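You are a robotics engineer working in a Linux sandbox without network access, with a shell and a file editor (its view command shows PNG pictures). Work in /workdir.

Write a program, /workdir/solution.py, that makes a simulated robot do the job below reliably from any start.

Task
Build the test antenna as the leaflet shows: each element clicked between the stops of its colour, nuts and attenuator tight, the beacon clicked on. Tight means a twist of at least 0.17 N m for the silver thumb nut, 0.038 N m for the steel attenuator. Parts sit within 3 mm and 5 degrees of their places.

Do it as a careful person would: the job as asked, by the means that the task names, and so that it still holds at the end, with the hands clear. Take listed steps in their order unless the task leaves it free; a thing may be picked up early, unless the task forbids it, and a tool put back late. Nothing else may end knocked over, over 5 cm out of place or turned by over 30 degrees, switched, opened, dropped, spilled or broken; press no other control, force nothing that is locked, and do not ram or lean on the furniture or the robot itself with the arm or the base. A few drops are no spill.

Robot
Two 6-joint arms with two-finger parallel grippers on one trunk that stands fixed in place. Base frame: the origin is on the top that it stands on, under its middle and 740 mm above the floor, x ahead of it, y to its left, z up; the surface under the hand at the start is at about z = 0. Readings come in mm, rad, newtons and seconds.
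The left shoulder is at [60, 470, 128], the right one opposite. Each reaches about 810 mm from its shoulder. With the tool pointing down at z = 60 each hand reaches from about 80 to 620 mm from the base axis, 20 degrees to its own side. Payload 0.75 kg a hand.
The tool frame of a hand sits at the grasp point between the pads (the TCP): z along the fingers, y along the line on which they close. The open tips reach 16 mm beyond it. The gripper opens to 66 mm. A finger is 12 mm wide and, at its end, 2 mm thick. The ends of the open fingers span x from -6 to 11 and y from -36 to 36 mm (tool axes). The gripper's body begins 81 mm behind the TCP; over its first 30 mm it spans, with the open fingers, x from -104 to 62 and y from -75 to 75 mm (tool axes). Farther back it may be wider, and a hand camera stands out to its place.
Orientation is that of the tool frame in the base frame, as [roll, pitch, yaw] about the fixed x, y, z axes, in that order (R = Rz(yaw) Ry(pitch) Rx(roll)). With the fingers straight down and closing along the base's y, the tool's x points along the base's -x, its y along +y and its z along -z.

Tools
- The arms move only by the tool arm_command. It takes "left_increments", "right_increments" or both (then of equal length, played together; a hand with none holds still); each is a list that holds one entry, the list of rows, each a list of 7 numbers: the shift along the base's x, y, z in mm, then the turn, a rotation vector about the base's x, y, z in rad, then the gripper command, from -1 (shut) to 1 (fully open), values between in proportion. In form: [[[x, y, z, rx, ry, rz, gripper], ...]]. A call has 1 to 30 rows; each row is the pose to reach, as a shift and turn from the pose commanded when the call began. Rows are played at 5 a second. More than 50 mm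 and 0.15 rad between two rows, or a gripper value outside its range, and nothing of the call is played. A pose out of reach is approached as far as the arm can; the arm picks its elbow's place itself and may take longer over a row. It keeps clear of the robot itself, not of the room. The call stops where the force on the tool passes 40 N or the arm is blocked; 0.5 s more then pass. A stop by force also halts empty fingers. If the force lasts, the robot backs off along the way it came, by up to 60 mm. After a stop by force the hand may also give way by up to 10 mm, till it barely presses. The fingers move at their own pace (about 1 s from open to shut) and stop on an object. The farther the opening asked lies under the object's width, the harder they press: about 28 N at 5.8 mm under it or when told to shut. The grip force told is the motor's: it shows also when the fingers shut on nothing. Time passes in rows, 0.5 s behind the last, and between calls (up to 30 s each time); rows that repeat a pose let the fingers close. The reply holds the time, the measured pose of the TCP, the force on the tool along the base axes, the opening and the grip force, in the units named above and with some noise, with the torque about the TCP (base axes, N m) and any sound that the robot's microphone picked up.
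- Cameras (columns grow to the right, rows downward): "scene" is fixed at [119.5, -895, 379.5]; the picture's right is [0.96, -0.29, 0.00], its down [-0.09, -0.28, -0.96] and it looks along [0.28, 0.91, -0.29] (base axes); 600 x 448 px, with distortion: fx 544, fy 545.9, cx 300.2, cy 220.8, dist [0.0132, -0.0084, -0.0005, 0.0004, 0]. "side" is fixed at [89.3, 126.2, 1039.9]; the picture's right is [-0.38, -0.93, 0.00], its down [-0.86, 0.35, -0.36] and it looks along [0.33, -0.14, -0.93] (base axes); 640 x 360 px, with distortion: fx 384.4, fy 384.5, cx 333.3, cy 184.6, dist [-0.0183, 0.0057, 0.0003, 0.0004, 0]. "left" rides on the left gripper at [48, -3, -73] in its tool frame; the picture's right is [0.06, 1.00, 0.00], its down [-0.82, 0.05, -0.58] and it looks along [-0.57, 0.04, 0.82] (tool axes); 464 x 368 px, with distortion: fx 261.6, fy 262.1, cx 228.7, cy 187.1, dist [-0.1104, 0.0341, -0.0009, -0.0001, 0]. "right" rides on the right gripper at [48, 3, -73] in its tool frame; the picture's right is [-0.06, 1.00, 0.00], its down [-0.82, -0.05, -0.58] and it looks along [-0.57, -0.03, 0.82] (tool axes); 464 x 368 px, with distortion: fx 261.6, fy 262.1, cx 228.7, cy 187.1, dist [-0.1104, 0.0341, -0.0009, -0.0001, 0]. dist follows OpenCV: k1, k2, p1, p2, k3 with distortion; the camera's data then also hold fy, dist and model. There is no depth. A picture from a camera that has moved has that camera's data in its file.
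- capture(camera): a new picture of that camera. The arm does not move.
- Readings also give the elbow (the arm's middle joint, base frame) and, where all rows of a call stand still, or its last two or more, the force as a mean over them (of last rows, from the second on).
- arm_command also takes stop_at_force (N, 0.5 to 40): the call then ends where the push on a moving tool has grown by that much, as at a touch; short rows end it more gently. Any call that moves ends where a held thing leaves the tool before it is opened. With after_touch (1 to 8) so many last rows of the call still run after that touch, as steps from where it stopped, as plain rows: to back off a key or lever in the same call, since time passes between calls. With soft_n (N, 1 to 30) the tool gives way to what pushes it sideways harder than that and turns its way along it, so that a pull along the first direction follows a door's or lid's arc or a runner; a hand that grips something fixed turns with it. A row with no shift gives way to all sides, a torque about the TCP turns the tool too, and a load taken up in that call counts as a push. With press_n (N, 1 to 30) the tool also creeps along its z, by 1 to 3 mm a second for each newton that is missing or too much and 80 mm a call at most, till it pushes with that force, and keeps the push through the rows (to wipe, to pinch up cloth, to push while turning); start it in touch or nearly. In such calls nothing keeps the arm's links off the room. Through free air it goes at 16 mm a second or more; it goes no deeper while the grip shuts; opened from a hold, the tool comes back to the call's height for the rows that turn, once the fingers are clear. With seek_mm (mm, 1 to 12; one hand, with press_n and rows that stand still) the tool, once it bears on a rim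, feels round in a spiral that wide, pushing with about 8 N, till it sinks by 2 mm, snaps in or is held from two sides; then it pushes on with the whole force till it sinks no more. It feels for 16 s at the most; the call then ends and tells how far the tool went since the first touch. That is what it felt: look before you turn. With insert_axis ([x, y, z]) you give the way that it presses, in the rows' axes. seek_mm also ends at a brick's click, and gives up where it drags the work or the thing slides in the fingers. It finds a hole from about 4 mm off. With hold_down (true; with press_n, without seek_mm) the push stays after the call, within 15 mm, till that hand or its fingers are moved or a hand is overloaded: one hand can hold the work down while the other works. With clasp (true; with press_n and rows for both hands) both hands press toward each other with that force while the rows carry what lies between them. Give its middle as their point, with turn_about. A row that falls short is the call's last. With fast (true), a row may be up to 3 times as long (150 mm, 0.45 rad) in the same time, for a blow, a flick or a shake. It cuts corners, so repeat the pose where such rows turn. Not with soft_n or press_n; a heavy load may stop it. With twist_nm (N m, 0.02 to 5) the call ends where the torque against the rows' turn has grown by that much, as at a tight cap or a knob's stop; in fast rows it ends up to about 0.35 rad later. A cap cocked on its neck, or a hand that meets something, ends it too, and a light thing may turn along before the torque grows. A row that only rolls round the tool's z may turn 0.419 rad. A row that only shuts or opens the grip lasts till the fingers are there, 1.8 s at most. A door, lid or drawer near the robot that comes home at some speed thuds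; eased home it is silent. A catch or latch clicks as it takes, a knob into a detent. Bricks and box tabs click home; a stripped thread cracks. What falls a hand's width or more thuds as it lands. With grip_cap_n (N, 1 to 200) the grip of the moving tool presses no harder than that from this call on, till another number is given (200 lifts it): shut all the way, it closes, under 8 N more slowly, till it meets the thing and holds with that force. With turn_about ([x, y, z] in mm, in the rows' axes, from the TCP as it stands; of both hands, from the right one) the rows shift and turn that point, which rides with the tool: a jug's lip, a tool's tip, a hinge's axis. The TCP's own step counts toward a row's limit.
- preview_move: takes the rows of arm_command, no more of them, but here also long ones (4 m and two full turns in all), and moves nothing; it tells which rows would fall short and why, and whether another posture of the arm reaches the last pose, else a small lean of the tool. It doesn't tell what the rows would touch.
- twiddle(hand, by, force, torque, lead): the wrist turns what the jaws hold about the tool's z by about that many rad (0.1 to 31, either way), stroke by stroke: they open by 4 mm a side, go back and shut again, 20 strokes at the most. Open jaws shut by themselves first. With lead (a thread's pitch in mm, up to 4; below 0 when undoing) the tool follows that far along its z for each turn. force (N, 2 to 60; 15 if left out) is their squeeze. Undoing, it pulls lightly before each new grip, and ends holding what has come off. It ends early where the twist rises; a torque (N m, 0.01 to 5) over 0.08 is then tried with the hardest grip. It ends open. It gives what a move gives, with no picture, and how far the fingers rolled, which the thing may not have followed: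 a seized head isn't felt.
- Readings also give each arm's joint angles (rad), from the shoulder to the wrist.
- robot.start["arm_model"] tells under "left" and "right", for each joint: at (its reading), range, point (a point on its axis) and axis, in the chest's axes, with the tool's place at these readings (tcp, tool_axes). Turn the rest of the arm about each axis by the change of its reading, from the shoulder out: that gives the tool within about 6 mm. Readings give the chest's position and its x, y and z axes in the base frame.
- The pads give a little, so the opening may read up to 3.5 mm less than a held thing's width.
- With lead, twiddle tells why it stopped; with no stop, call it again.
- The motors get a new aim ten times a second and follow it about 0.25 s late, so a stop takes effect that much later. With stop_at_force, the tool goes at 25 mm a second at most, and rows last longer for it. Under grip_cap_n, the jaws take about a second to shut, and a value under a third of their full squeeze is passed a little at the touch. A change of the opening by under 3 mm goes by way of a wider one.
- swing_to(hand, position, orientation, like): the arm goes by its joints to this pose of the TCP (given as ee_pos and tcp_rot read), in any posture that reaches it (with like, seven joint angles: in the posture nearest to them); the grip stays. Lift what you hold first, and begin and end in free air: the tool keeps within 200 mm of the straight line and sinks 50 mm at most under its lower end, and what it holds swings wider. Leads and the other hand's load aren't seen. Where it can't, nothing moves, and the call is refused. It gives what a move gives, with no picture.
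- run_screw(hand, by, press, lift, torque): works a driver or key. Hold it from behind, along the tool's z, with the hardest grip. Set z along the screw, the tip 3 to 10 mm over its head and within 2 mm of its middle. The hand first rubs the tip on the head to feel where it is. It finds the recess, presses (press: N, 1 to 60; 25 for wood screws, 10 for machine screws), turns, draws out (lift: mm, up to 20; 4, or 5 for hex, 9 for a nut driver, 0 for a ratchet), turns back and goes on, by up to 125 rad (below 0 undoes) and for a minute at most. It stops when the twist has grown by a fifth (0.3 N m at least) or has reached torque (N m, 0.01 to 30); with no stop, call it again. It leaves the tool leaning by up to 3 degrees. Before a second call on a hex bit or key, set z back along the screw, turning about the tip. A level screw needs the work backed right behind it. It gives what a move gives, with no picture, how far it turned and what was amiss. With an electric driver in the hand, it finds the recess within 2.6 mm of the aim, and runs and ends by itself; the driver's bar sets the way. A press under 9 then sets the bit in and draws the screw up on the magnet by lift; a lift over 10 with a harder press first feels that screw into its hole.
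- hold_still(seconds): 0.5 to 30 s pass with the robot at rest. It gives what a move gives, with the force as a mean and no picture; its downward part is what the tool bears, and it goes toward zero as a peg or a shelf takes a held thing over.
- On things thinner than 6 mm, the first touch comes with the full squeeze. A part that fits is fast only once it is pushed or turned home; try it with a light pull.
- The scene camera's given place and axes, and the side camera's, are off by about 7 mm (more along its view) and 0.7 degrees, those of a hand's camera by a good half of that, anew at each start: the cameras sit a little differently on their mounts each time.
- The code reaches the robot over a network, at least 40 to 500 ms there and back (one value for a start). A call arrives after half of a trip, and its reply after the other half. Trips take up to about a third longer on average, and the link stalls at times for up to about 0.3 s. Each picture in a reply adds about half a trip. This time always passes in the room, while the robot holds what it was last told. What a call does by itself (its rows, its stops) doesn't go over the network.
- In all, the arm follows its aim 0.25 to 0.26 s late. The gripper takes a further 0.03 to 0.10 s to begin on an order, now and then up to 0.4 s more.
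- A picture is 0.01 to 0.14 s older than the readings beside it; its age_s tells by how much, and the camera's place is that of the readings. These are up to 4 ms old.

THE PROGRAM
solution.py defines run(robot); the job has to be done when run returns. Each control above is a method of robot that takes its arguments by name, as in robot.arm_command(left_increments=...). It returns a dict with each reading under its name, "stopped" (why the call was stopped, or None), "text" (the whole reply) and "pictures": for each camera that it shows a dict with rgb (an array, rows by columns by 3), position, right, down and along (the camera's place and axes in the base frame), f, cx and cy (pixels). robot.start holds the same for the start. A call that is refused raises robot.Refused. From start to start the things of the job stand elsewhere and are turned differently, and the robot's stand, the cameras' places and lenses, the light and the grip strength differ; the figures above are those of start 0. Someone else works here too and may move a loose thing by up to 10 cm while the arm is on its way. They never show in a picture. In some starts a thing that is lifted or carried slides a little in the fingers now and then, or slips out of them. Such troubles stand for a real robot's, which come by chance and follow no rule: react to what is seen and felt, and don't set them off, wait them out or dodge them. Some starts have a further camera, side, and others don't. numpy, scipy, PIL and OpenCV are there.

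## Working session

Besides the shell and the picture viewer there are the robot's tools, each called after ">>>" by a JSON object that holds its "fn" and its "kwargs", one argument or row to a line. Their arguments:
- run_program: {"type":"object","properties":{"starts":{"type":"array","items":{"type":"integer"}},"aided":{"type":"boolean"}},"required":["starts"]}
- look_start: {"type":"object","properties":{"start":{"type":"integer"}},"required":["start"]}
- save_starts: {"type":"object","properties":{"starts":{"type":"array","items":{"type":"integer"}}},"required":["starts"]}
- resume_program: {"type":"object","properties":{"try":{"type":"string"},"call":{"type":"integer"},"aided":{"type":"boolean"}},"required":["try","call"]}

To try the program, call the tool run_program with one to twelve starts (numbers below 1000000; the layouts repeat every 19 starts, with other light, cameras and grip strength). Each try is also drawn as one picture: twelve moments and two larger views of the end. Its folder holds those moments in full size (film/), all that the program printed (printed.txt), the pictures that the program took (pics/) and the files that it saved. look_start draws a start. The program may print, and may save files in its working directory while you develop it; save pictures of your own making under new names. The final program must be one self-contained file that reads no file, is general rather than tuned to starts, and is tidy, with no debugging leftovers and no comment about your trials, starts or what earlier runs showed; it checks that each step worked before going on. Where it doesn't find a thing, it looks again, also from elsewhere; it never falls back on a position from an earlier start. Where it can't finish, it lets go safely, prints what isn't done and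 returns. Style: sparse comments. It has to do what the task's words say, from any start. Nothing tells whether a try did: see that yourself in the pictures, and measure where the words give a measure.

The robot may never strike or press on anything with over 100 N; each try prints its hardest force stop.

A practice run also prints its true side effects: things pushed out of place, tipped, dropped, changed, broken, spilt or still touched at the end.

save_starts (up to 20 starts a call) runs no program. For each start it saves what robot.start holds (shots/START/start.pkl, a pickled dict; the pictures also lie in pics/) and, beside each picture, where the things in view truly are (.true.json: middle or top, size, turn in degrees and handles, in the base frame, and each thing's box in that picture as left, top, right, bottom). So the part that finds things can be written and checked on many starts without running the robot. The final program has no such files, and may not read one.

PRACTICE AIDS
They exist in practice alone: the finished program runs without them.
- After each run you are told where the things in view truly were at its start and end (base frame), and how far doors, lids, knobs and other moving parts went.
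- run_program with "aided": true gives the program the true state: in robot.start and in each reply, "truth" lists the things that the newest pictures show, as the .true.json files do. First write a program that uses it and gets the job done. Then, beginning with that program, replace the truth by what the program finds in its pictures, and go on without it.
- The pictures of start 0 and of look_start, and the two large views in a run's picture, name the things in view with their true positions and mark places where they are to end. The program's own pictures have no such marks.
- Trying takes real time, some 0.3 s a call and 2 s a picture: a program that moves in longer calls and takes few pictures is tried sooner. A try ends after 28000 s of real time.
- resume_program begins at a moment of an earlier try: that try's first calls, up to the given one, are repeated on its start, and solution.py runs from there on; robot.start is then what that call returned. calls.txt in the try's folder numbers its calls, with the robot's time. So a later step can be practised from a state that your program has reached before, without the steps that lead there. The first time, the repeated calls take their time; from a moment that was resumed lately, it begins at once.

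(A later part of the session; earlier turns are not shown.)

```bash
cd /workdir && cat src/10_geom.py src/20_shape.py src/25_kit.py src/30_view.py
```

```text
"""Builds the test antenna: posts, bushes, boom, nuts, elements, attenuator and beacon."""
import contextlib
import copy
import itertools
from collections import namedtuple

import cv2
import numpy as np
from scipy.spatial import ConvexHull
from scipy.spatial.transform import Rotation

cv2.setNumThreads(1)

# ---------------------------------------------------------------- geometry (mm, poses are 4 x 4)

EX, EY, EZ = np.eye(3)
DEG = np.pi / 180
DOWN = np.diag([-1.0, 1.0, -1.0])
norm = np.linalg.norm


def unit(v):
    v = np.asarray(v, float)
    return v / (norm(v, axis=-1, keepdims=True) + 1e-12)


def skew(v):
    return np.array([[0, -v[2], v[1]], [v[2], 0, -v[0]], [-v[1], v[0], 0]])


def rot(v):
    return cv2.Rodrigues(np.array(v, float))[0]


def rotvec(R):
    return Rotation.from_matrix(R[:3, :3]).as_rotvec()


def rx(deg):
    return rot(EX * deg * DEG)


def ry(deg):
    return rot(EY * deg * DEG)


def rz(deg):
    return rot(EZ * deg * DEG)


def angle(a, b):
    return np.arccos(np.clip(unit(a) @ unit(b), -1, 1)) / DEG


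def onto(a, b):
    return rot(unit(np.cross(a, b)) * angle(a, b) * DEG)


def pose(p=(0, 0, 0), R=np.eye(3)):
    T = np.eye(4)
    T[:3, :3], T[:3, 3] = R, p
    return T


def inv(T):
    return pose(-T[:3, 3] @ T[:3, :3], T[:3, :3].T)


def at(T, P):
    return np.asarray(P, float) @ T[:3, :3].T + T[:3, 3]


def shifted(T, v):
    return pose(T[:3, 3] + v, T[:3, :3])


def turned(T, R, about):
    return pose(about + R @ (T[:3, 3] - about), R @ T[:3, :3])


def step(x):
    return pose(x[:3], rot(x[3:]))


def unstep(T):
    return np.r_[T[:3, 3], rotvec(T)]


def adjoint(T):
    A = np.zeros((6, 6))
    A[:3, :3] = A[3:, 3:] = T[:3, :3]
    A[:3, 3:] = skew(T[:3, 3]) @ T[:3, :3]
    return A


def spread(mm, deg, frame=np.eye(4)):
    return adjoint(frame) @ np.diag(np.r_[np.ones(3) * mm, np.ones(3) * deg * DEG] ** 2) @ adjoint(frame).T


# ---------------------------------------------------------------- solids

FAR = 22.0


def box(x, y, z):
    sides = [(-s, s) if np.isscalar(s) else s for s in (x, y, z)]
    return np.array(list(itertools.product(*sides)), float)


def lathe(*profile, n=20):
    a = (np.arange(n) + 0.5) * 2 * np.pi / n
    k = 2 / (1 + np.cos(np.pi / n)) if n > 6 else 1
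    return np.concatenate([np.c_[k * r * np.cos(a), k * r * np.sin(a), np.full(n, z)] for r, z in profile])


def drum(r, z0, z1, n=20):
    return lathe((r, z0), (r, z1), n=n)


def slab(x, y, z, r):
    return np.concatenate([drum(r, *z, n=16) + c for c in box(x - r, y - r, (0,))])


class Shape:
    """A union of convex solids, each given as (vertices, material), with points along its edges and faces."""

    def __init__(self, solids, spacing=2.0):
        self.solids = [v for v, _ in solids]
        self.material = np.array([MATERIALS.index(m) for _, m in solids])
        planes, edges, faces = [], [], []
        rng = np.random.default_rng(0)
        for k, V in enumerate(self.solids):
            hull = ConvexHull(V)
            eq = hull.equations
            planes.append(eq[np.unique(eq.round(4) + 0.0, axis=0, return_index=True)[1]])
            gap = min(spacing, max(1.5, np.ptp(V, axis=0).max() / 15))
            for i, m in itertools.product(range(len(eq)), range(3)):
                j = hull.neighbors[i, m]
                if j > i and eq[i, :3] @ eq[j, :3] < 0.9999:
                    a, b = V[np.delete(hull.simplices[i], m)]
                    n = max(1, round(norm(b - a) / gap)) if norm(b - a) > 0.5 else 0
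                    edges += [[*(a + (b - a) * (s + 0.5) / n), *((b - a) / n), *eq[i, :3], *eq[j, :3], k]
                              for s in range(n)]
            tri = V[hull.simplices]
            area = norm(np.cross(tri[:, 1] - tri[:, 0], tri[:, 2] - tri[:, 0]), axis=1) / 2
            i = rng.choice(len(tri), int(area.sum() / (1.6 * spacing) ** 2) + 1, p=area / area.sum())
            points = np.einsum("nk,nkd->nd", rng.dirichlet([1, 1, 1], len(i)), tri[i])
            faces.append(np.c_[points, eq[i, :3], np.full(len(i), k)])
        self.first = np.cumsum([0] + [len(p) for p in planes[:-1]])
        self.faces, self.planes = planes, np.concatenate(planes).astype("f4")
        self.bounds = np.array([(V.min(0), V.max(0)) for V in self.solids])
        E, F = np.array(edges), np.concatenate(faces)
        E = E[self.real(E[:, :3], E[:, 6:9], E[:, 9:12], E[:, 12].astype(int))]
        F = F[self.distance(F[:, :3] + 0.02 * F[:, 3:6]) > 0]
        self.points, self.along, self.n1, self.n2 = np.split(E[:, :12], 4, axis=1)
        self.owner = E[:, 12].astype(int)
        self.sharp = (self.n1 * self.n2).sum(1) < 0.8
        self.skin, self.skin_normal, self.skin_material = F[:, :3], F[:, 3:6], self.material[F[:, 6].astype(int)]
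        V = np.concatenate(self.solids)
        self.hull = V[ConvexHull(V).vertices]
        self.middle, self.half = (V.max(0) + V.min(0)) / 2, np.ptp(V, axis=0) / 2
        self.radius = norm(V - self.middle, axis=1).max()
        V = np.r_[self.hull, V, self.points, [solid.mean(0) for solid in self.solids]]
        self.probes = V[np.unique((V / 3).round(), axis=0, return_index=True)[1]]

    def distances(self, P):
        return np.maximum.reduceat(P.astype("f4") @ self.planes[:, :3].T + self.planes[:, 3], self.first, axis=-1)

    def distance(self, P):
        return self.distances(P).min(-1)

    def nearest(self, P):
        least = FAR
        for i in np.flatnonzero(((self.bounds[:, 0] < P.max(0) + FAR) & (self.bounds[:, 1] > P.min(0) - FAR)).all(1)):
            least = min(least, (self.faces[i][:, :3] @ P.T + self.faces[i][:, 3:]).max(0).min())
        return least

    def around(self, other, T):
        """The points of another shape, placed at T in this one's axes, that may be near it."""
        away = other.probes - (self.middle - T[:3, 3]) @ T[:3, :3]
        return at(T, other.probes[np.einsum("ij,ij->i", away, away) < (self.radius + FAR) ** 2])

    def real(self, P, n1, n2, owner):
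        """Drops edges that are buried or lie in a flat face of one material."""
        same = self.material[None] == self.material[owner, None]
        a, b = [((self.distances(P + 0.3 * unit(m - n * (m * n).sum(1)[:, None]) - 0.01 * n) < 0) & same).any(1)
                for m, n in ((n1, n2), (n2, n1))]
        return (a == b) & (self.distance(P + 0.03 * (n1 + n2) + 0.0) > -0.1) & np.any(
            [self.distance(P + 0.03 * n - 0.01 * m) > 0 for m, n in ((n1, n2), (n2, n1))], axis=0)

    def hits(self, eye, P):
        """Where each solid is first met on the way from the eye (0) to each point (1)."""
        a = self.planes[:, :3] @ eye.astype("f4") + self.planes[:, 3]
        b = self.planes[:, :3] @ (P - eye).astype("f4").T
        t = -a[:, None] / np.where(b == 0, 1e-9, b)
        enter = np.maximum.reduceat(np.where(b < 0, t, 0), self.first)
        leave = np.minimum.reduceat(np.where(b < 0, np.inf, t), self.first)
        return np.where(enter < leave - 1e-4, enter, np.inf)

    def hides(self, eye, P):
        return self.hits(eye, P).min(0, initial=np.inf) < 1 - 0.3 / norm(P - eye, axis=1)

    def facing(self, eye):
        f1, f2 = [((eye - self.points) * n).sum(1) > 0 for n in (self.n1, self.n2)]
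        i = np.flatnonzero((f1 != f2) | (f1 & self.sharp))
        return i, (f1 != f2)[i]


def apart(a, A, b, B):
    """The distance between two placed shapes, or somewhat less, and FAR at the most."""
    if norm(at(A, a.middle) - at(B, b.middle)) > a.radius + b.radius + FAR:
        return FAR
    C = inv(B) @ A
    pairs = (b, b.around(a, C)), (a, a.around(b, inv(C)))
    return min((shape.nearest(P) for shape, P in pairs if len(P)), default=FAR)


# ---------------------------------------------------------------- the kit, in the bench's frame

# Per material: range of log brightness, log(R/G), log(B/G), spread along and across that hue.
COLOURS = {
    "table": (-0.5, 0.3, 0.01, -0.03, 0.05, 0.05), "board": (-0.7, -0.15, -0.16, -0.1, 0.05, 0.04),
    "mat": (-0.7, -0.15, -0.43, -0.15, 0.1, 0.05), "dark": (-1.9, -0.6, 0.0, 0.01, 0.06, 0.05),
    "paper": (-0.1, 0.6, 0.02, -0.04, 0.04, 0.04), "hole": (-2.8, -0.5, 0.01, 0.0, 0.2, 0.2),
    "metal": (-0.8, 0.6, -0.04, -0.02, 0.1, 0.05), "steel": (-0.85, 0.6, -0.02, -0.11, 0.08, 0.08),
    "gold": (-0.9, 0.5, 0.13, -0.6, 0.22, 0.07), "copper": (-0.8, 0.5, 0.35, -0.38, 0.22, 0.1),
    "black": (-2.6, -0.85, -0.1, -0.06, 0.17, 0.07), "white": (-0.6, 0.6, 0.0, -0.04, 0.05, 0.06),
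    "cream": (-0.75, 0.6, -0.01, -0.06, 0.07, 0.06), "brown": (-1.5, -0.2, 0.33, -0.28, 0.13, 0.08),
    "red": (-1.0, 0.5, 0.95, -0.1, 0.3, 0.1), "orange": (-0.75, 0.5, 0.5, -0.75, 0.27, 0.12),
    "yellow": (-0.6, 0.6, 0.12, -1.1, 0.38, 0.08), "green": (-1.0, 0.3, -0.78, -0.57, 0.3, 0.07),
    "blue": (-1.0, 0.4, -0.53, 0.5, 0.23, 0.11), "purple": (-1.2, 0.3, 0.39, 0.62, 0.23, 0.1),
    "teal": (-1.2, 0.1, -0.7, 0.0, 0.22, 0.06),
}
MATERIALS = list(COLOURS)
PALETTE = np.array(list(COLOURS.values()), "f4")

# Per element: the middle of its stops along the boom, and its length.
ELEMENTS = {"white": (-102, 62), "black": (-138, 68), "brown": (-64, 55), "red": (-30, 54), "orange": (4, 53),
            "yellow": (38, 52), "green": (72, 51), "blue": (106, 50), "purple": (140, 49)}
BASE_X, BASE_TOP, STUD_Y, STUD_TOP, BOARD_TOP = 365.0, 22.0, 176.0, 104.0, 8.0
LEG, BOOM_SIDE, SIDE_WALL = 9.0, 15.0, 710.0
PAIR, SOCKET = "dipole with the attenuator", 33.5 * EZ


def bench():
    arrow = (BASE_TOP - 1, BASE_TOP + 0.2)
    S = [(slab(130, 380, (0, BOARD_TOP), 10) + [355, 0, 0], "board"),
         (slab(150, 243.7, (0, 0.3), 10) + [140.5, 98.5, 0], "mat"),
         (slab(27.8, 191.8, (BOARD_TOP, BASE_TOP), 4) + [BASE_X, 0, 0], "dark"),
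         (box(4.4, (-72, 0.1), arrow) + [357.3, 0, 0], "yellow"),
         (np.r_[box(13.2, (-72,), arrow), box((0,), (-98,), arrow)] + [357.3, 0, 0], "yellow"),
         (box((0, 2), 203.1, (0, 330)) @ ry(30).T + [526.1, 0, 8.5], "paper")]
    for s in (-1, 1):
        stud = [BASE_X, s * STUD_Y, 0]
        S += [(box(112.7, 7, (BOARD_TOP, 17.4)) + [361.1, s * 320.3, 0], "dark"),
              (box(16.8, 3.7, (BOARD_TOP, 15)) + [273, s * 120.1, 0], "dark"),
              (drum(2.9, BASE_TOP, 90.5, 12) + stud, "steel"),
              (lathe((2.9, 90.5), (2.9, STUD_TOP - 2), (1.4, STUD_TOP), n=12) + stud, "metal")]
        S += [(drum(2.5, BOARD_TOP, 15, 12) + [x, s * y, 0], "dark")
              for x, y in ((295, 236), (360, 236), (425, 236), (450, 60))]
        for t in (-1, 1):
            S += [(box((t * 27.8, t * 34.5), (s * 178, s * 198.5), (BOARD_TOP, 12.5)) + [BASE_X, 0, 0], "dark"),
                  (box((t * 14, t * 34.5), (s * 191.8, s * 198.5), (BOARD_TOP, 12.5)) + [BASE_X, 0, 0], "dark")]
    return Shape(S, 7)


def saddle(half, colour):
    legs = [np.r_[box(half, (s * 7.7, s * 11.3), (4, LEG)), box(half, (s * 10, s * 11.3), (0,))] for s in (-1, 1)]
    return [(solid, colour) for solid in [box(half, 11.3, (LEG, 16.6))] + legs]


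def parts():
    S = {colour: saddle(6.8, colour) + [(box(6.8, 6.8, (16.6, 32)), colour),
                                        (drum(1.3, -n / 2, n / 2, 12) @ rx(90).T + [0, 0, 14.3], "metal")]
         for colour, (_, n) in ELEMENTS.items()}
    S["white"] = saddle(10.9, "white") + [
        (box(10.9, 10, (16.6, 30)), "white"), (drum(4.6, 30, 32.6, 12), "gold"), (drum(2.9, 32.6, 39, 12), "gold"),
        (np.r_[box(1, 27, (15.5, 23.5)), box(1, 31, (19.5,))], "copper")]
    S["post"] = [(drum(9.9, 0, 46), "black"), (drum(3.4, -0.1, 46.1, 12), "hole")]
    S["bush"] = [(drum(12, 0, 12, 28), "cream"), (drum(3.4, -0.1, 12.1, 12), "hole")]
    S["nut"] = [(drum(12.3, 3.7, 14, 28), "metal"), (drum(7, 0, 3.7, 12), "metal"), (drum(3.2, -0.1, 14.1, 12), "hole")]
    S["attenuator"] = [(drum(6.8, 0, 25.7), "steel"), (drum(6.9, 13.5, 20.9), "red"), (drum(2.7, 25.7, 34, 12), "gold")]
    S[PAIR] = S["white"] + [(solid + SOCKET, material) for solid, material in S["attenuator"]]
    S["beacon"] = [(drum(10.7, 10, 35.1), "teal"), (drum(6.2, 0, 10), "gold")]
    S["boom"] = [(box(190, 7.5, (0, BOOM_SIDE)), "metal")]
    for s in (-1, 1):
        S["boom"] += [(drum(3.7, -0.1, BOOM_SIDE + 0.1, 12) + [s * STUD_Y, 0, 0], "hole")]
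        S["boom"] += [(box(1.3, 7.5, (BOOM_SIDE, 18.2)) + [x + s * (13 if colour == "white" else 9), 0, 0], colour)
                      for colour, (x, _) in ELEMENTS.items()]
    return {kind: Shape(solids, 3 if kind == "boom" else 1.5) for kind, solids in S.items()}


def finger(s, *depths):
    return np.concatenate([box((-1.4 - 0.358 * d, 8.63 + 0.206 * d), (s * 0.099 * d, s * (1.43 + 0.42 * d)), (15.9 - d,))
                           for d in depths])


BENCH, SHAPES = bench(), parts()
STUD = Shape([(drum(2.9, -30, -13.3, 12), "steel"), (lathe((2.9, -13.3), (2.9, -2), (1.4, 0), n=12), "metal")], 1)
TABLE = Shape([(box((-47, 760), 720, (-30, 0)), "table")], 100)
# The tray, the bin and its heap, the leaflet's prop, the wall.
FURNITURE = Shape([(v, "dark") for v in (
    np.r_[box((208, 608), (398, 670), (0, 52)), box((230, 590), (430, 640), (76,))],
    box((208, 736), (-720, -391), (0, 80)),
    np.r_[box((250, 700), (-680, -425), (80,)), box((300, 660), (-600, -500), (185,))],
    np.r_[box((535, 745), 205, (0,)), box((695,), 205, (290,))], box((747, 760), 720, (0, 600)))], 12)
MAST = Shape([(drum(44, 0, 45, 12), "dark"), (drum(42, 45, 85, 12), "dark"),
              (np.r_[lathe((19, 80), n=8), lathe((19, 600), n=8) - 120 * EX], "dark")], 12)
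STAND = Shape([(drum(113, 0, 22, 12), "black"), (drum(66, 22, 300, 12), "black")], 12)

TIP, PADS = np.array([3.6, 0, 15.9]), 14 * EZ
FINGERS = {s: Shape([(finger(s, 0, 50), "black")]) for s in (-1, 1)}
JAW = Shape([(np.r_[finger(1, 0, 56), box((-28, 29), (7, 29), (-74, -56))], "black")], 4)
JAW_SLICES = [finger(1, d, d + 15) for d in range(0, 90, 15)] + [box((0, 26), (5, 26), (-70, -44))]
# The fingers' rail, the camera, the bracket opposite, the wrist.
PALM = Shape([(v, "black") for v in (
    box((-38, 30), 78, (-101, -72)), box((30, 63), 14, (-91, -71)),
    np.r_[box((-118, -38), 34, (-136, -112)), box((-112, -96), 34, (-93,))], drum(38, -225, -101, 8))], 10)


def hand(T, opening):
    return [(JAW, T @ pose((0, s * opening / 2, 0), np.diag([1, s, 1]))) for s in (-1, 1)] + [(PALM, T)]


# ---------------------------------------------------------------- pictures


def tones(rgb):
    """Log brightness and two log colour ratios."""
    L = np.log(rgb + np.float32(0.06))
    return np.stack([np.log(rgb.max(-1) + np.float32(0.06)), L[..., 0] - L[..., 1], L[..., 2] - L[..., 1]], -1)


def likeness(tone, material):
    lo, hi, a, b, along, across = np.moveaxis(PALETTE[material], -1, 0)
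    size = np.hypot(a, b) + 1e-6
    da, db = tone[..., 1] - a, tone[..., 2] - b
    off = np.maximum(np.maximum(lo - tone[..., 0], tone[..., 0] - hi), 0) / 0.15
    d = off ** 2 + ((da * a + db * b) / size / along) ** 2 + ((db * a - da * b) / size / across) ** 2
    return 1 / (1 + (d / 3) ** 2)


def sample(image, uv):
    flat = np.clip(uv, -9, 9999).astype("f4").reshape(-1, 2)
    rows = np.pad(flat, ((0, 1024 - len(flat) % 1024), (0, 0))).reshape(-1, 1024, 2)
    out = cv2.remap(image, rows, None, cv2.INTER_LINEAR, borderMode=cv2.BORDER_REPLICATE)
    return out.reshape((-1,) + image.shape[2:])[:len(flat)].reshape(uv.shape[:-1] + image.shape[2:])


class View:
    """A picture, its camera's pose T, and what is known to stand in the way."""

    def __init__(self, picture, T, white):
        self.raw, self.T = picture["rgb"], T
        self.focal = np.array([picture["f"], picture.get("fy", picture["f"])])
        self.middle = np.array([picture["cx"], picture["cy"]])
        self.dist = np.array(picture.get("dist", np.zeros(5)), float)
        self.free = np.zeros(self.raw.shape[:2], np.uint8)
        self.free[3:-3, 3:-3] = 1
        self.screens, self.traces = [], {}
        self.balance(white)

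    def balance(self, white):
        rgb = self.raw.astype("f4")
        burnt = np.clip((rgb.min(-1, keepdims=True) - 215) / 35, 0, 1)
        rgb /= np.float32(white)
        self.rgb = rgb + burnt * (rgb.mean(-1, keepdims=True) - rgb)

    def project(self, X):
        z = np.maximum(X[..., 2], 1)
        x, y = np.clip(X[..., 0] / z, -2, 2), np.clip(X[..., 1] / z, -2, 2)
        k1, k2, p1, p2 = self.dist[:4]
        r = x * x + y * y
        k = 1 + r * (k1 + k2 * r) + 2 * (p1 * y + p2 * x)
        return np.stack([x * k + p2 * r, y * k + p1 * r], -1) * self.focal + self.middle

    def pixel(self, P):
        return self.project(at(inv(self.T), P))

    def rays(self, uv):
        xy = ((np.array(uv, float) - self.middle) / self.focal).reshape(-1, 1, 2)
        xy = cv2.undistortPoints(xy, np.eye(3), self.dist)[:, 0]
        return unit(np.c_[xy, np.ones(len(xy))]) @ self.T[:3, :3].T

    def ground(self, uv, z):
        d = self.rays(uv)
        return self.T[:3, 3] + d * ((z - self.T[2, 3]) / np.minimum(d[:, 2], -0.01))[:, None]

    def sees(self, P):
        ok = sample(self.free, self.pixel(P)) > 0
        for shape, T in self.screens:
            Ti = inv(T)
            ok[ok] = ~shape.hides(at(Ti, self.T[:3, 3]), at(Ti, P[ok]))
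        return ok

    def outline(self, shape, T):
        """The visible edge points: index, whether on a solid's outline, pixel, outward normal, length."""
        C = inv(self.T) @ T
        eye = inv(C)[:3, 3]
        i, rim = shape.facing(eye)
        ok = self.sees(at(T, shape.points[i]))
        ok[ok] = ~shape.hides(eye, shape.points[i[ok]])
        i, rim = i[ok], rim[ok]
        P = shape.points[i]
        uv, ahead, out = self.project(at(C, [P, P + 0.1 * shape.along[i], P + 0.1 * (shape.n1[i] + shape.n2[i])]))
        normal = unit(ahead - uv)[:, ::-1] * [1, -1]
        normal *= np.where(((out - uv) * normal).sum(1) < 0, -1, 1)[:, None]
        return i, rim, uv, normal, 10 * norm(ahead - uv, axis=1)

    def match(self, shape, T, reach):
        """For each edge point: the best edges nearby (offset, strength) and how it shifts with the pose."""
        i, rim, uv, normal, length = self.outline(shape, T)
        stride = 0.5 if reach < 6 else 1.0
        pad, half = int(2 / stride), int(1 / stride)
        s = np.arange(-int(reach / stride) - pad, int(reach / stride) + pad + 1) * stride
        line = uv[:, None] + s[:, None] * normal[:, None]
        side = (normal[:, ::-1] * [1, -1] * np.clip(length / 3, 0.5, 2)[:, None])[:, None]
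        rgb = sample(self.rgb, np.stack([line - side, line, line + side])).mean(0)
        like = likeness(tones(rgb), shape.material[shape.owner[i], None])
        slope = norm(np.roll(rgb, -half, 1) - np.roll(rgb, half, 1), axis=2)
        before, after = np.roll(slope, 1, 1), np.roll(slope, -1, 1)
        inner = np.maximum(np.roll(like, pad, 1), np.roll(like, half, 1))
        outer = np.roll(like, -pad, 1)
        contrast = slope / np.sqrt(rgb.mean(2) + 0.15)
        strength = contrast ** 2 / (contrast ** 2 + 0.07 ** 2) * (0.1 + 0.9 * inner)
        strength *= np.where(rim[:, None], 1 - 0.6 * outer, 0.1 + 0.6 * outer)
        strength *= (slope > before) & (slope >= after) & (abs(s) <= reach) & (sample(self.free, line) > 0)
        offset = s + 0.5 * stride * (after - before) / np.maximum(2 * slope - before - after, 1e-6)
        best = np.argsort(-strength, 1)[:, :3]
        strength, offset = np.take_along_axis(strength, best, 1), np.take_along_axis(offset, best, 1)
        P = shape.points[i]
        moved = self.project(at(inv(self.T) @ T, P + 0.1 * np.eye(3)[:, None]))
        g = 10 * ((moved - uv) * normal).sum(2).T
        return dict(index=i, offset=np.where(strength > 0, offset, 99), strength=strength, rim=rim,
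                    weight=np.minimum(length, 6) / 6, J=np.c_[g, np.cross(P, g)])


def assign(m, shift, sigma):
    r = m["offset"] - shift[:, None]
    w = m["strength"] * np.exp(-0.5 * (r / sigma) ** 2)
    total = w.sum(1)
    return (w * r).sum(1) / (total + 1e-9), m["weight"] * total / (total + 0.25)


def fit(views, shape, T0, cov, reaches=(8, 3), start=None):
    """Fits a shape's pose to the edges in the views; cov is that of T0, in its own axes.

    Gives the pose, the information gained, and the share of the outline that was found."""
    prior = np.linalg.inv(cov)
    T = T0 if start is None else start
    for reach in reaches:
        found = [v.match(shape, T, reach) for v in views]
        m = {key: np.concatenate([f[key] for f in found]) for key in found[0]}
        J, x, off = m["J"], np.zeros(6), unstep(inv(T0) @ T)
        for sigma in np.geomspace(reach / 2, max(0.6, reach / 8), 6):
            r, w = assign(m, J @ x, sigma)
            w = w / (0.8 * sigma) ** 2
            gained = J.T * w @ J
            x += np.linalg.solve(gained + prior, J.T @ (w * r) - prior @ (off + x))
        T = T @ step(x)
    hit = (m["strength"] * np.exp(-0.5 * (m["offset"] - (J @ x)[:, None]) ** 2)).max(1, initial=0)
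    w = m["weight"] * np.where(m["rim"], 1, 0.3)
    return T, gained, float(np.minimum(hit / 0.4, 1) @ w / (w.sum() + 1))
```

```bash
cd /workdir && cat src/40_arm.py src/47_parts.py
```

```text
# ---------------------------------------------------------------- an arm

UPPER, FORE, HAND = np.array([59.5, 0, 300.0]), 300.0, 199.9
LOWEST = np.array([-2.9, -1.2, 0.42, -1.5, 0.35, -2.98])
HIGHEST = np.array([2.9, 1.19, 2.7, 1.5, 2.13, 2.98])
JITTER = np.array([0.11, 0.17, 0.24, 0.14, 0.21, 0.24]) * DEG
SHOULDER, ROLL = np.eye(6)[[1, 5]]
EASING = np.repeat([[a, 1, 0, a, b, 0] for a, b in ((0.8, 0.8), (-0.8, 0.8), (-0.8, -0.8), (0.8, -0.8), (0, 0))], 2, 0)
OPEN, GIVE = 66.0, 0.15 * DEG
SLIPPED = "left the tool"
GUARDED = np.r_[box((-19, 12), 63, (-98, -32)), box((-3, 6), 43, (12,))]


class Trouble(Exception):
    pass


@contextlib.contextmanager
def reporting():
    try:
        yield
    except Trouble as trouble:
        print("Trouble:", trouble)


class Arm:
    """Kinematics, calibrated from the hand's pictures, and moves that allow for the joints' friction.

    cal holds the offsets of the joints, of the camera on its mount, and of the arm's foot on the bench."""

    def __init__(self, robot, name):
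        self.robot, self.name = robot, name
        self.side = 1 if name == "left" else -1
        self.shoulder = np.add(robot.start["arm_model"][name]["point"][1], robot.start["chest position"])
        self.heard, self.clicks, self.pops = "", 0, []
        self.read(robot.start)
        picture = robot.start["pictures"][name]
        axes = np.c_[picture["right"], picture["down"], picture["along"]]
        self.given_mount = step(unstep(inv(self.chain(self.q)[2]) @ pose(picture["position"], axes)))
        self.adopt(np.zeros(18))
        self.info = np.diag(np.r_[np.array([1, 1, 1, 3, 3, 3]) * DEG, [5] * 3, [0.5 * DEG] * 3,
                                  40, 200, 5, [0.5 * DEG] * 2, 3 * DEG] ** -2)
        self.white = np.full(3, 185.0)
        self.trim = np.zeros(12)
        self.doubt = np.diag(np.tile(JITTER, 3) ** 2 / 4)
        self.restart(8.0)
        self.opening = OPEN
        self.held, self.grasp, self.hold, self.parked = None, None, None, False

    def adopt(self, cal):
        self.cal = cal
        self.mount = self.given_mount @ step(cal[6:12])
        self.foot = pose(self.shoulder) @ step(cal[12:]) @ pose(-self.shoulder)
        behind = (SIDE_WALL - 70 - at(self.foot, self.shoulder)[1]) / UPPER[2]
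        self.lowest = np.where(SHOULDER, np.clip(-behind, -0.7, -0.18), LOWEST)

    def read(self, reply):
        self.reply = reply
        R = Rotation.from_euler("xyz", reply[self.name + "_tcp_rot"]).as_matrix()
        self.q = self.angles(pose(reply[self.name + "_ee_pos"], R))
        self.gap = reply[self.name + "_finger_gap"]
        self.twist = -R[:, 2] @ reply[self.name + "_moment"]
        self.listen(reply)

    def listen(self, reply):
        sound = str(reply.get("heard") or "")
        self.heard += sound
        self.clicks += sound.count("snap") - sound.count("pop")
        self.pops += [self.q] * sound.count("pop")
        return reply

    def chain(self, q):
        """Points on the joints' axes, the axes, and the tool's pose, as the robot reckons them."""
        s, q = -self.side, q / DEG
        R1 = rz(s * q[0]) @ ry(q[1])
        R2 = R1 @ ry(q[2])
        R4 = R2 @ rz(s * q[3]) @ ry(q[4])
        elbow = self.shoulder + R1 @ UPPER
        wrist = elbow + FORE * R2[:, 2]
        return (np.array([self.shoulder, self.shoulder, elbow, wrist, wrist, wrist]),
                np.array([s * EZ, R1[:, 1], R1[:, 1], s * R2[:, 2], R4[:, 1], s * R4[:, 2]]),
                pose(wrist + HAND * R4[:, 2], R4 @ rz(s * q[5])))

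    def angles(self, T):
        s, upper, bend = -self.side, norm(UPPER), np.arctan2(UPPER[0], UPPER[2])
        w = T[:3, 3] - HAND * T[:3, 2] - self.shoulder
        waist = np.arctan2(w[1], w[0])
        e = np.arccos(np.clip((w @ w - upper ** 2 - FORE ** 2) / (2 * upper * FORE), -1, 1))
        lean = np.arctan2(np.hypot(w[0], w[1]), w[2]) - np.arctan2(FORE * np.sin(e), upper + FORE * np.cos(e))
        M = (rot(waist * EZ) @ rot((lean + e) * EY)).T @ T[:3, :3]
        return np.array([s * waist, lean - bend, e + bend, s * np.arctan2(M[1, 2], M[0, 2]),
                         np.arccos(np.clip(M[2, 2], -1, 1)), s * np.arctan2(M[2, 1], -M[2, 0])])

    def tool(self, q=None):
        return self.foot @ self.chain((self.q if q is None else q) + self.cal[:6])[2]

    def joints(self, T):
        return self.angles(inv(self.foot) @ T) - self.cal[:6]

    def reaches(self, T):
        q = self.joints(T)
        return bool(np.all((self.lowest < q) & (q < HIGHEST)))

    def leeway(self, q):
        """How far the hand is from the zone round the arm's foot that the robot keeps it out of."""
        P = at(self.chain(q)[2], GUARDED) - self.shoulder * [1, 1, 0]
        return np.hypot(np.maximum(norm(P[:, :2], axis=1) - 86, 0), np.maximum(P[:, 2] - 68, 0)).min() - 28

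    def nearest(self, T, elbow=LOWEST[2], most=30):
        """Joint angles within their limits; the tool leans outward, so many degrees at most, to keep the elbow bent."""
        tip = at(T, PADS)
        axis = unit(np.cross(tip - at(self.foot, self.shoulder), EZ))
        for lean in range(most + 1):
            q = self.joints(turned(T, rot(axis * lean * DEG), tip))
            if q[2] > elbow:
                break
        return np.clip(q, self.lowest, HIGHEST)

    def jacobian(self, point, q=None):
        origins, axes, _ = self.chain((self.q if q is None else q) + self.cal[:6])
        axes = axes @ self.foot[:3, :3].T
        return np.r_[np.cross(axes, point - at(self.foot, origins)).T, axes.T]

    # ---- moves

    def lag(self, q):
        """The middle and half width of the band within which a command leaves each joint at rest."""
        origins, axes, T = self.chain(q)
        load = np.zeros(6)
        for kg, middle, n in ((0.8, 0.3 * origins[1] + 0.7 * origins[2], 2),
                              (0.85, 0.4 * origins[2] + 0.6 * origins[3], 3), (0.9, at(T, [-12, 0, -125]), 5)):
            load[:n] -= 9.81e-3 * kg * np.cross(axes[:n], middle - origins[:n])[:, 2]
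        band = DEG * ([0.16, 0.53, 0.03, 0.15, 0.23, 0.25] + abs(load) * [0, 0.08, 0.13, 0.25, 0.4, 0])
        return self.trim[:6] - GIVE * load, np.clip(band + self.trim[6:], 0.5 * band, 2 * band)

    def aim(self, q, push, press=0.0):
        """The command for joint angles q, each pushed toward an edge of its band, and bearing down by press (N)."""
        middle, band = self.lag(q)
        if press:
            middle = middle - GIVE * press * self.jacobian(self.tool(q)[:3, 3], q)[2] / 1000
        return self.chain(q + middle + band * push)[2]

    def restart(self, mm=2.0):
        self.command = shifted(self.aim(self.q, 0), -3 * EZ)
        self.doubt[12:] = self.doubt[:, 12:] = 0
        self.doubt[12:, 12:] = spread(mm, mm / 4)

    def learn(self, before, push):
        """A Kalman update of the bands and of the commanded pose, from where the joints came to rest."""
        moved = self.q - before
        far = min(abs(moved[:5]).max(), 0.5)
        way = np.sign(push) * (abs(push) > 0.75) * (abs(moved) > 0.1 * DEG)
        middle, band = self.lag(self.q)
        rest = self.q + middle + way * band
        T = self.chain(rest)[2]
        back = np.linalg.pinv(self.jacobian(self.tool(rest)[:3, 3], rest))
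        miss = back @ np.r_[self.command[:3, 3] - T[:3, 3], rotvec(self.command @ inv(T))]
        miss -= np.clip(miss, -0.8 * band, 0.8 * band) * (way == 0)
        self.doubt += np.diag(np.r_[(0.01 + 0.5 * far) * JITTER ** 2, 0.05 * far * JITTER ** 2, np.zeros(6)])
        H = np.c_[np.eye(6), np.diag(way), back[:, :3], back[:, 3:] @ T[:3, :3]][miss != 0]
        noise = np.diag((JITTER ** 2 * (1 + 2 * far + (way == 0)))[miss != 0])
        gain = self.doubt @ H.T @ np.linalg.inv(H @ self.doubt @ H.T + noise)
        x = gain @ miss[miss != 0]
        self.doubt -= gain @ H @ self.doubt
        self.trim += x[:12]
        self.command = shifted(self.command @ pose(R=rot(-x[15:])), -x[12:15])

    def row(self, T, before=np.zeros(7)):
        turn = rotvec(T @ inv(self.command))
        turn = min(turn, turn - 2 * np.pi * unit(turn), key=lambda v: norm(v - before[3:6]))
        return np.r_[T[:3, 3] - self.command[:3, 3], turn, np.clip(2 * self.opening / OPEN - 1, -1, 1)].tolist()

    def send(self, rows, last, **options):
        try:
            self.read(self.robot.arm_command(**{self.name + "_increments": [rows]}, **options))
        except self.robot.Refused as refusal:
            raise Trouble(refusal) from refusal
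        self.command = last
        return self.reply["stopped"]

    def play(self, path, opening=None, push=None, touching=False, press=0.0, **options):
        """Plays joint angles row by row, leaving idle joints to their friction. Tells of a stop while touching."""
        self.opening = self.opening if opening is None else opening
        before, q, way, aim, rows = self.q, self.q, np.zeros(6), self.command, []
        stride = 3 if options.get("fast") else 1
        for i, goal in enumerate(path):
            goal = np.clip(goal, self.lowest - 0.08, HIGHEST + 0.04)
            way = np.clip(way + (goal - q) / (0.1 * DEG), -1, 1) if push is None else np.resize(push, (i + 1, 6))[i]
            new = self.aim(goal, way, press)
            shift, turn = new[:3, 3] - aim[:3, 3], rotvec(new @ inv(aim))
            n = int(max(norm(shift) / 49, norm(turn) / 0.145) / stride) + 1
            rows += [pose(aim[:3, 3] + shift * k / n, rot(turn * k / n) @ aim[:3, :3]) for k in range(1, n + 1)]
            q, aim = goal, new
        while rows:
            steps = []
            while rows and len(steps) < 30 and (not steps or norm(steps[-1][3:6]) < 1.7 + stride):
                T = rows.pop(0)
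                steps.append(self.row(T, *steps[-1:]))
            stop = self.send(steps, T, **options)
            if stop:
                self.read(self.robot.hold_still(seconds=0.5))
                self.restart()
                if not touching or self.held and SLIPPED in stop:
                    raise Trouble(stop)
                return stop
            if touching and "pop" in str(self.reply.get("heard")):
                break
        if not touching:
            if norm((self.tool() - self.tool(q))[:3, 3]) > 15:
                self.restart(8.0)
                raise Trouble("the hand fell short of its aim")
            self.learn(before, way)
        return None

    def between(self, a, b, pace=35.0):
        """Joint angles from a to b, at most pace mm apart."""
        T = [self.tool(a + (b - a) * t) for t in np.linspace(0, 1, 4)]
        n = 3 * max(max(norm(v[:3, 3] - u[:3, 3]) / pace, norm(rotvec(v @ inv(u))) / 0.125) for u, v in zip(T, T[1:]))
        return list(np.linspace(a, b, int(n) + 2)[1:])

    def straight(self, A, B, pace=20.0):
        shift, turn = B[:3, 3] - A[:3, 3], rotvec(B @ inv(A))
        n = int(max(norm(shift) / pace, norm(turn) / 0.125)) + 1
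        return [self.joints(pose(A[:3, 3] + shift * k / n, rot(turn * k / n) @ A[:3, :3])) for k in range(1, n + 1)]

    def line(self, T, pace=20.0, **options):
        return self.play(self.straight(self.tool(), T, pace), **options)

    def grip(self, opening, **options):
        """Takes the strain off the joints, then moves the fingers."""
        slack = self.aim(self.q, 0)
        first, self.opening = self.row(slack), opening
        if self.send([first, self.row(slack), self.row(slack)], slack, **options):
            self.restart()

    def roll(self, to, pace=0.41, press=0.0, **options):
        path = np.linspace(self.q, self.q + ROLL * (to - self.q[5]), int(abs(to - self.q[5]) / pace) + 2)
        push = ROLL * np.sign(to - self.q[5]) + SHOULDER * bool(press)
        return self.play([path[0], *path] if press else path[1:], push=push, press=press, fast=pace > 0.14, **options)

    def bear(self, press, **options):
        """Bears down, easing the joints each way in turn so that a chamfer can guide the hand. Gives how far it sank."""
        top = self.tool()[2, 3]
        self.play([self.q] * len(EASING), push=EASING, press=press, touching=True, **options)
        return top - self.tool()[2, 3]

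    def settle(self, T, point=TIP, mm=(0.5, 0.5, 1.2), deg=(1, 1, 1), tries=5, **options):
        """Corrects until a point of the tool is where the pose T has it, with as few joints as will do."""
        tolerance = np.r_[mm, np.array(deg) * DEG]
        for attempt in range(tries + 1):
            now = self.tool()
            error = np.r_[at(T, point) - at(now, point), rotvec(T @ inv(now))] / tolerance
            if abs(error).max() < 1 or attempt == tries:
                return abs(error).max()
            J = self.jacobian(at(now, point)) / tolerance[:, None]
            middle, band = self.lag(self.q)
            was, choices = (self.angles(self.command) - self.q - middle) / band, []
            for free in list(itertools.product((1, 0), repeat=6))[:-1]:
                dq = np.linalg.lstsq(J * free, error, rcond=None)[0] * free
                push = np.where(dq == 0, was, np.sign(dq) * np.clip(np.sign(dq) * was, 0.8, 2))
                stir = abs(dq + (push - was) * band) @ [500, 500, 400, 215, 215, 60]
                choices.append((stir + 0.1 * sum(free) + 8 * np.sum((J @ dq - error) ** 4), *dq, *push))
            dq, push = np.reshape(min(choices)[1:], (2, 6))
            self.play([self.q + dq], push=push, **options)

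    # ---- pictures

    def look(self):
        picture = self.listen(self.robot.capture(camera=self.name))["pictures"][self.name]
        view = View(picture, None, self.white)
        view.q, view.gap = self.q, self.gap
        self.pose_view(view)
        return view

    def pose_view(self, view, margin=3):
        view.tool = self.tool(view.q)
        view.T = view.tool @ self.mount
        view.free[3:-3, 3:-3] = 1
        for s, solid in itertools.product((-1, 1), JAW_SLICES):
            uv = view.pixel(at(view.tool, (solid + [0, view.gap / 2, 0]) * [1, s, 1]))
            outline = cv2.convexHull(uv.round().astype(np.int32))
            cv2.fillConvexPoly(view.free, outline, 0)
            cv2.polylines(view.free, [outline], True, 0, 2 * margin)

    def camera_jacobian(self, view):
        ahead = np.kron(np.eye(2), view.T[:3, :3].T)
        foot = adjoint(inv(view.T) @ self.foot @ pose(self.shoulder))
        return np.c_[ahead @ self.jacobian(view.T[:3, 3], view.q), np.eye(6), foot]

    def calibrate(self, views, reaches, fingers=False):
        """Refines cal so that the bench, and the fingers if asked, fit the edges in the views."""
        start = self.cal
        for reach in reaches:
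            terms = []
            for view in views:
                J = self.camera_jacobian(view)
                terms.append((view.match(BENCH, np.eye(4), reach), -adjoint(view.T), J))
                if fingers:
                    view.free[3:-3, 3:-3] = 1
                    for s, shape in FINGERS.items():
                        T = pose([0, s * view.gap / 2, 0])
                        m = view.match(shape, view.tool @ T, 2 * reach - 3)
                        m["weight"] *= m["rim"] & (shape.points[m["index"], 2] > -28)
                        terms.append((m, -adjoint(inv(T) @ self.mount), np.eye(6, 18, 6)))
            x = np.zeros(18)
            for sigma in np.geomspace(reach / 2, max(0.6, reach / 8), 5):
                info, pull = self.info.copy(), self.info @ (start - self.cal - x)
                for m, A, J in terms:
                    G = m["J"] @ A
                    r, w = assign(m, G @ (J @ x), sigma)
                    H = G.T * w @ G / sigma ** 2
                    damped = J.T @ np.linalg.inv(np.eye(6) + H @ spread(0.25, 0.06))
                    info += damped @ H @ J
                    pull += damped @ (G.T @ (w * r)) / sigma ** 2
                x += np.linalg.solve(info, pull)
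            self.adopt(self.cal + x)
            for view in views:
                self.pose_view(view, max(3, int(reach)))
        self.info = info

    def locate(self, views):
        """Finds the bench with no first guess: lays what is green in the views over its plan, then calibrates."""
        plan = np.zeros((300, 400), "f4")
        for solid, material in zip(BENCH.solids, BENCH.material):
            corners = cv2.convexHull((solid[:, 1::-1] / 4 + [200, 50]).round().astype(np.int32))
            cv2.fillConvexPoly(plan, corners, float(MATERIALS[material] in ("board", "mat")))
        rays, green, raw = [], [], []
        for view in views:
            self.pose_view(view, 25)
            v, u = np.nonzero(view.free[::9, ::9])
            raw.append(cv2.blur(view.raw, (5, 5))[9 * v, 9 * u] + 5.0)
            green.append(np.log(raw[-1]) @ [-1, 2, -1])
            rays.append(view.rays(9 * np.c_[u, v]) @ view.T[:3, :3])
        raw, green = np.concatenate(raw), np.concatenate(green)
        green = np.clip((green - np.median(green[abs(green - 0.04) < 0.12]) - 0.06) / 0.12, 0, 1)
        scale = np.diag(self.info) ** -0.5

        def floor(z):
            self.adopt(z * scale)
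            points = []
            for view, d in zip(views, rays):
                C = self.tool(view.q) @ self.mount
                d = d @ C[:3, :3].T
                points.append(C[:3, 3] + d * ((6 - C[2, 3]) / np.minimum(d[:, 2], -0.05))[:, None])
            return np.concatenate(points)

        def misfit(z, soft):
            return sample(soft, floor(z)[:, 1::-1] / 4 + [200, 50]) - green

        def descend(z, blurs):
            for blur in blurs:
                soft = cv2.GaussianBlur(plan, (0, 0), blur / 4)
                for _ in range(3):
                    J = np.stack([(misfit(z + e, soft) - misfit(z - e, soft)) / (2 * e.max())
                                  for e in np.diag(np.minimum(0.3, 3 / scale))], 1)
                    z = z - np.linalg.solve(J.T @ J + np.eye(18), J.T @ misfit(z, soft) + z)
            return np.sum(misfit(z, soft) ** 2) + z @ z, tuple(z)

        rough = min(descend(np.eye(18)[13] * y / scale, (25,)) for y in (-150, -50, 50, 150))[1]
        P = floor(np.array(descend(np.array(rough), (14, 7))[1]))
        board = (green > 0.9) & (abs(P[:, 0] - 355) < 115) & (abs(P[:, 1]) < 365)
        if board.sum() < 100:
            raise Trouble("the bench is not in sight")
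        raw = raw[board] - 5
        self.white = np.median(raw / raw[:, 1:2], axis=0) * np.median(raw[:, 1]) / [0.545, 0.65, 0.591]
        for view in views:
            view.balance(self.white)
            self.pose_view(view, 20)
        self.calibrate(views, (20, 12, 8, 5, 3), fingers=True)


# ---------------------------------------------------------------- the leaflet's steps, and ways to hold each part

SCREWS, REVERSIBLE = ("nut", "attenuator"), ("post", "bush")
# Per kind, where to hold it: direction, height of the fingertips, width, and the steepest grasp that can mount it.
SIDES = {"post": [(0, 33, 19.8, 35), (0, 18, 19.8, -1)], "bush": [(0, 3, 24, 35)], "nut": [(0, 4, 24.6, 0)],
         "boom": [(0, 2, 15, 24), (180, 2, 15, 24)], "attenuator": [(0, 10, 13.6, 0)], "beacon": [(0, 19, 21.4, 35)],
         "white": [(90, 18, 21.8, 35), (0, 25, 20, -1), (0, -3, 22.6, -1), (0, 4, 22.6, -1)],
         PAIR: [(90, 18, 21.8, 35)] + [(yaw, 43, 13.6, -1) for yaw in (0, 45, 90, 135)]}
ELEMENT_SIDES = [(90, 18.5, 13.6, 35), (0, 19.5, 13.6, -1), (0, 23, 13.6, -1), (0, -3, 22.6, -1), (0, 2, 22.6, -1)]
Grasp = namedtuple("Grasp", "tool width pitch mounts risk")


def grasps(kind):
    shape = SHAPES[kind]
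    pitches = (12, 24, 35, 45, 55, 72, 90) + (() if kind in REVERSIBLE else (110, 125, 135, 145, 165))
    for pitch in [0] + [s * p for p in pitches for s in (1, -1)]:
        for yaw, height, width, steepest in SIDES.get(kind, ELEMENT_SIDES):
            for depth in [width / 7] if kind in ROUND else [1.2, -2.6] if abs(pitch) in (72, 90, 110) else [1.2]:
                R = rz(yaw) @ ry(-pitch) @ DOWN
                tip = (height + 5 * abs(np.sin(pitch * DEG))) * EZ + R[:, 2] * [depth, depth, 0]
                tool = pose(tip - R @ (TIP * [0.2, 1, 1] if kind in SCREWS and not pitch else TIP), R)
                pads = at(tool, box((0, 4, 8), (width / 2 - 0.5,), (15, 13, 10, 7)))
                clear = min(apart(*piece, shape, HERE) for piece in hand(tool, width + 5)) > 1.3
                if clear and np.sum(shape.distance(pads) < 0) > (1 if kind in ROUND else 3):
                    risk = min(abs(pitch), 45) / 30 + 3 * (depth < 0)
                    yield Grasp(tool, width, abs(pitch), abs(pitch) <= steepest, risk)


class Part:
    """seat is its place on the part that bears it, and lead the way from where they first meet to that place."""

    def __init__(self, kind, bearer, seat, lead):
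        self.bearer, self.seat, self.lead = bearer, seat, lead
        self.T, self.last_seen, self.mounted, self.was_home = None, None, False, False
        self.slack, self.wound, self.balks, self.overlooked, self.failed_picks = 0, 0, 0, 0, []
        self.become(kind)

    def become(self, kind):
        self.kind, self.shape, self.grasps = kind, SHAPES[kind], list(grasps(kind))
        self.name = kind + " element" * (kind in ELEMENTS)

    def goal(self):
        if self.bearer is None:
            return self.seat
        return (self.bearer.T if self.bearer.mounted else self.bearer.goal()) @ self.seat

    def middle(self):
        return at(self.T, self.shape.middle)

    def started(self):
        """Whether it sits on its place, be it not yet home."""
        off = at(inv(self.goal()), self.T[:3, 3])
        return norm(off[:2]) < 3 and -3 < off[2] < self.lead + 2 and self.T[2, 2] > 0.99

    def lose(self):
        self.last_seen, self.T, self.mounted = self.middle(), None, False

    def twins(self, T):
        """The poses that look and serve the same as T."""
        yaws = range(0, 360, 15 if self.kind in ROUND else 360 if self.kind == "boom" else 180)
        flips = (0, 180) if self.kind in REVERSIBLE else (0,)
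        return [T @ turned(HERE, rx(flip) @ rz(yaw), self.shape.middle) for flip in flips for yaw in yaws]


def leaflet():
    def pair(kind, z):
        return [Part(kind, None, pose((BASE_X, s * STUD_Y, z)), STUD_TOP - z) for s in (1, -1)]

    boom = Part("boom", None, pose((BASE_X, 0, 80), rz(-90)), STUD_TOP - 80)
    elements = [Part(colour, boom, pose((x, 0, BOOM_SIDE - LEG)), LEG) for colour, (x, _) in ELEMENTS.items()]
    attenuator = Part("attenuator", elements[0], pose(SOCKET), 6)
    return [*pair("post", BASE_TOP), *pair("bush", 68), boom, *pair("nut", 95), *elements, attenuator,
            Part("beacon", attenuator, pose(26.5 * EZ), 7.5)]
```

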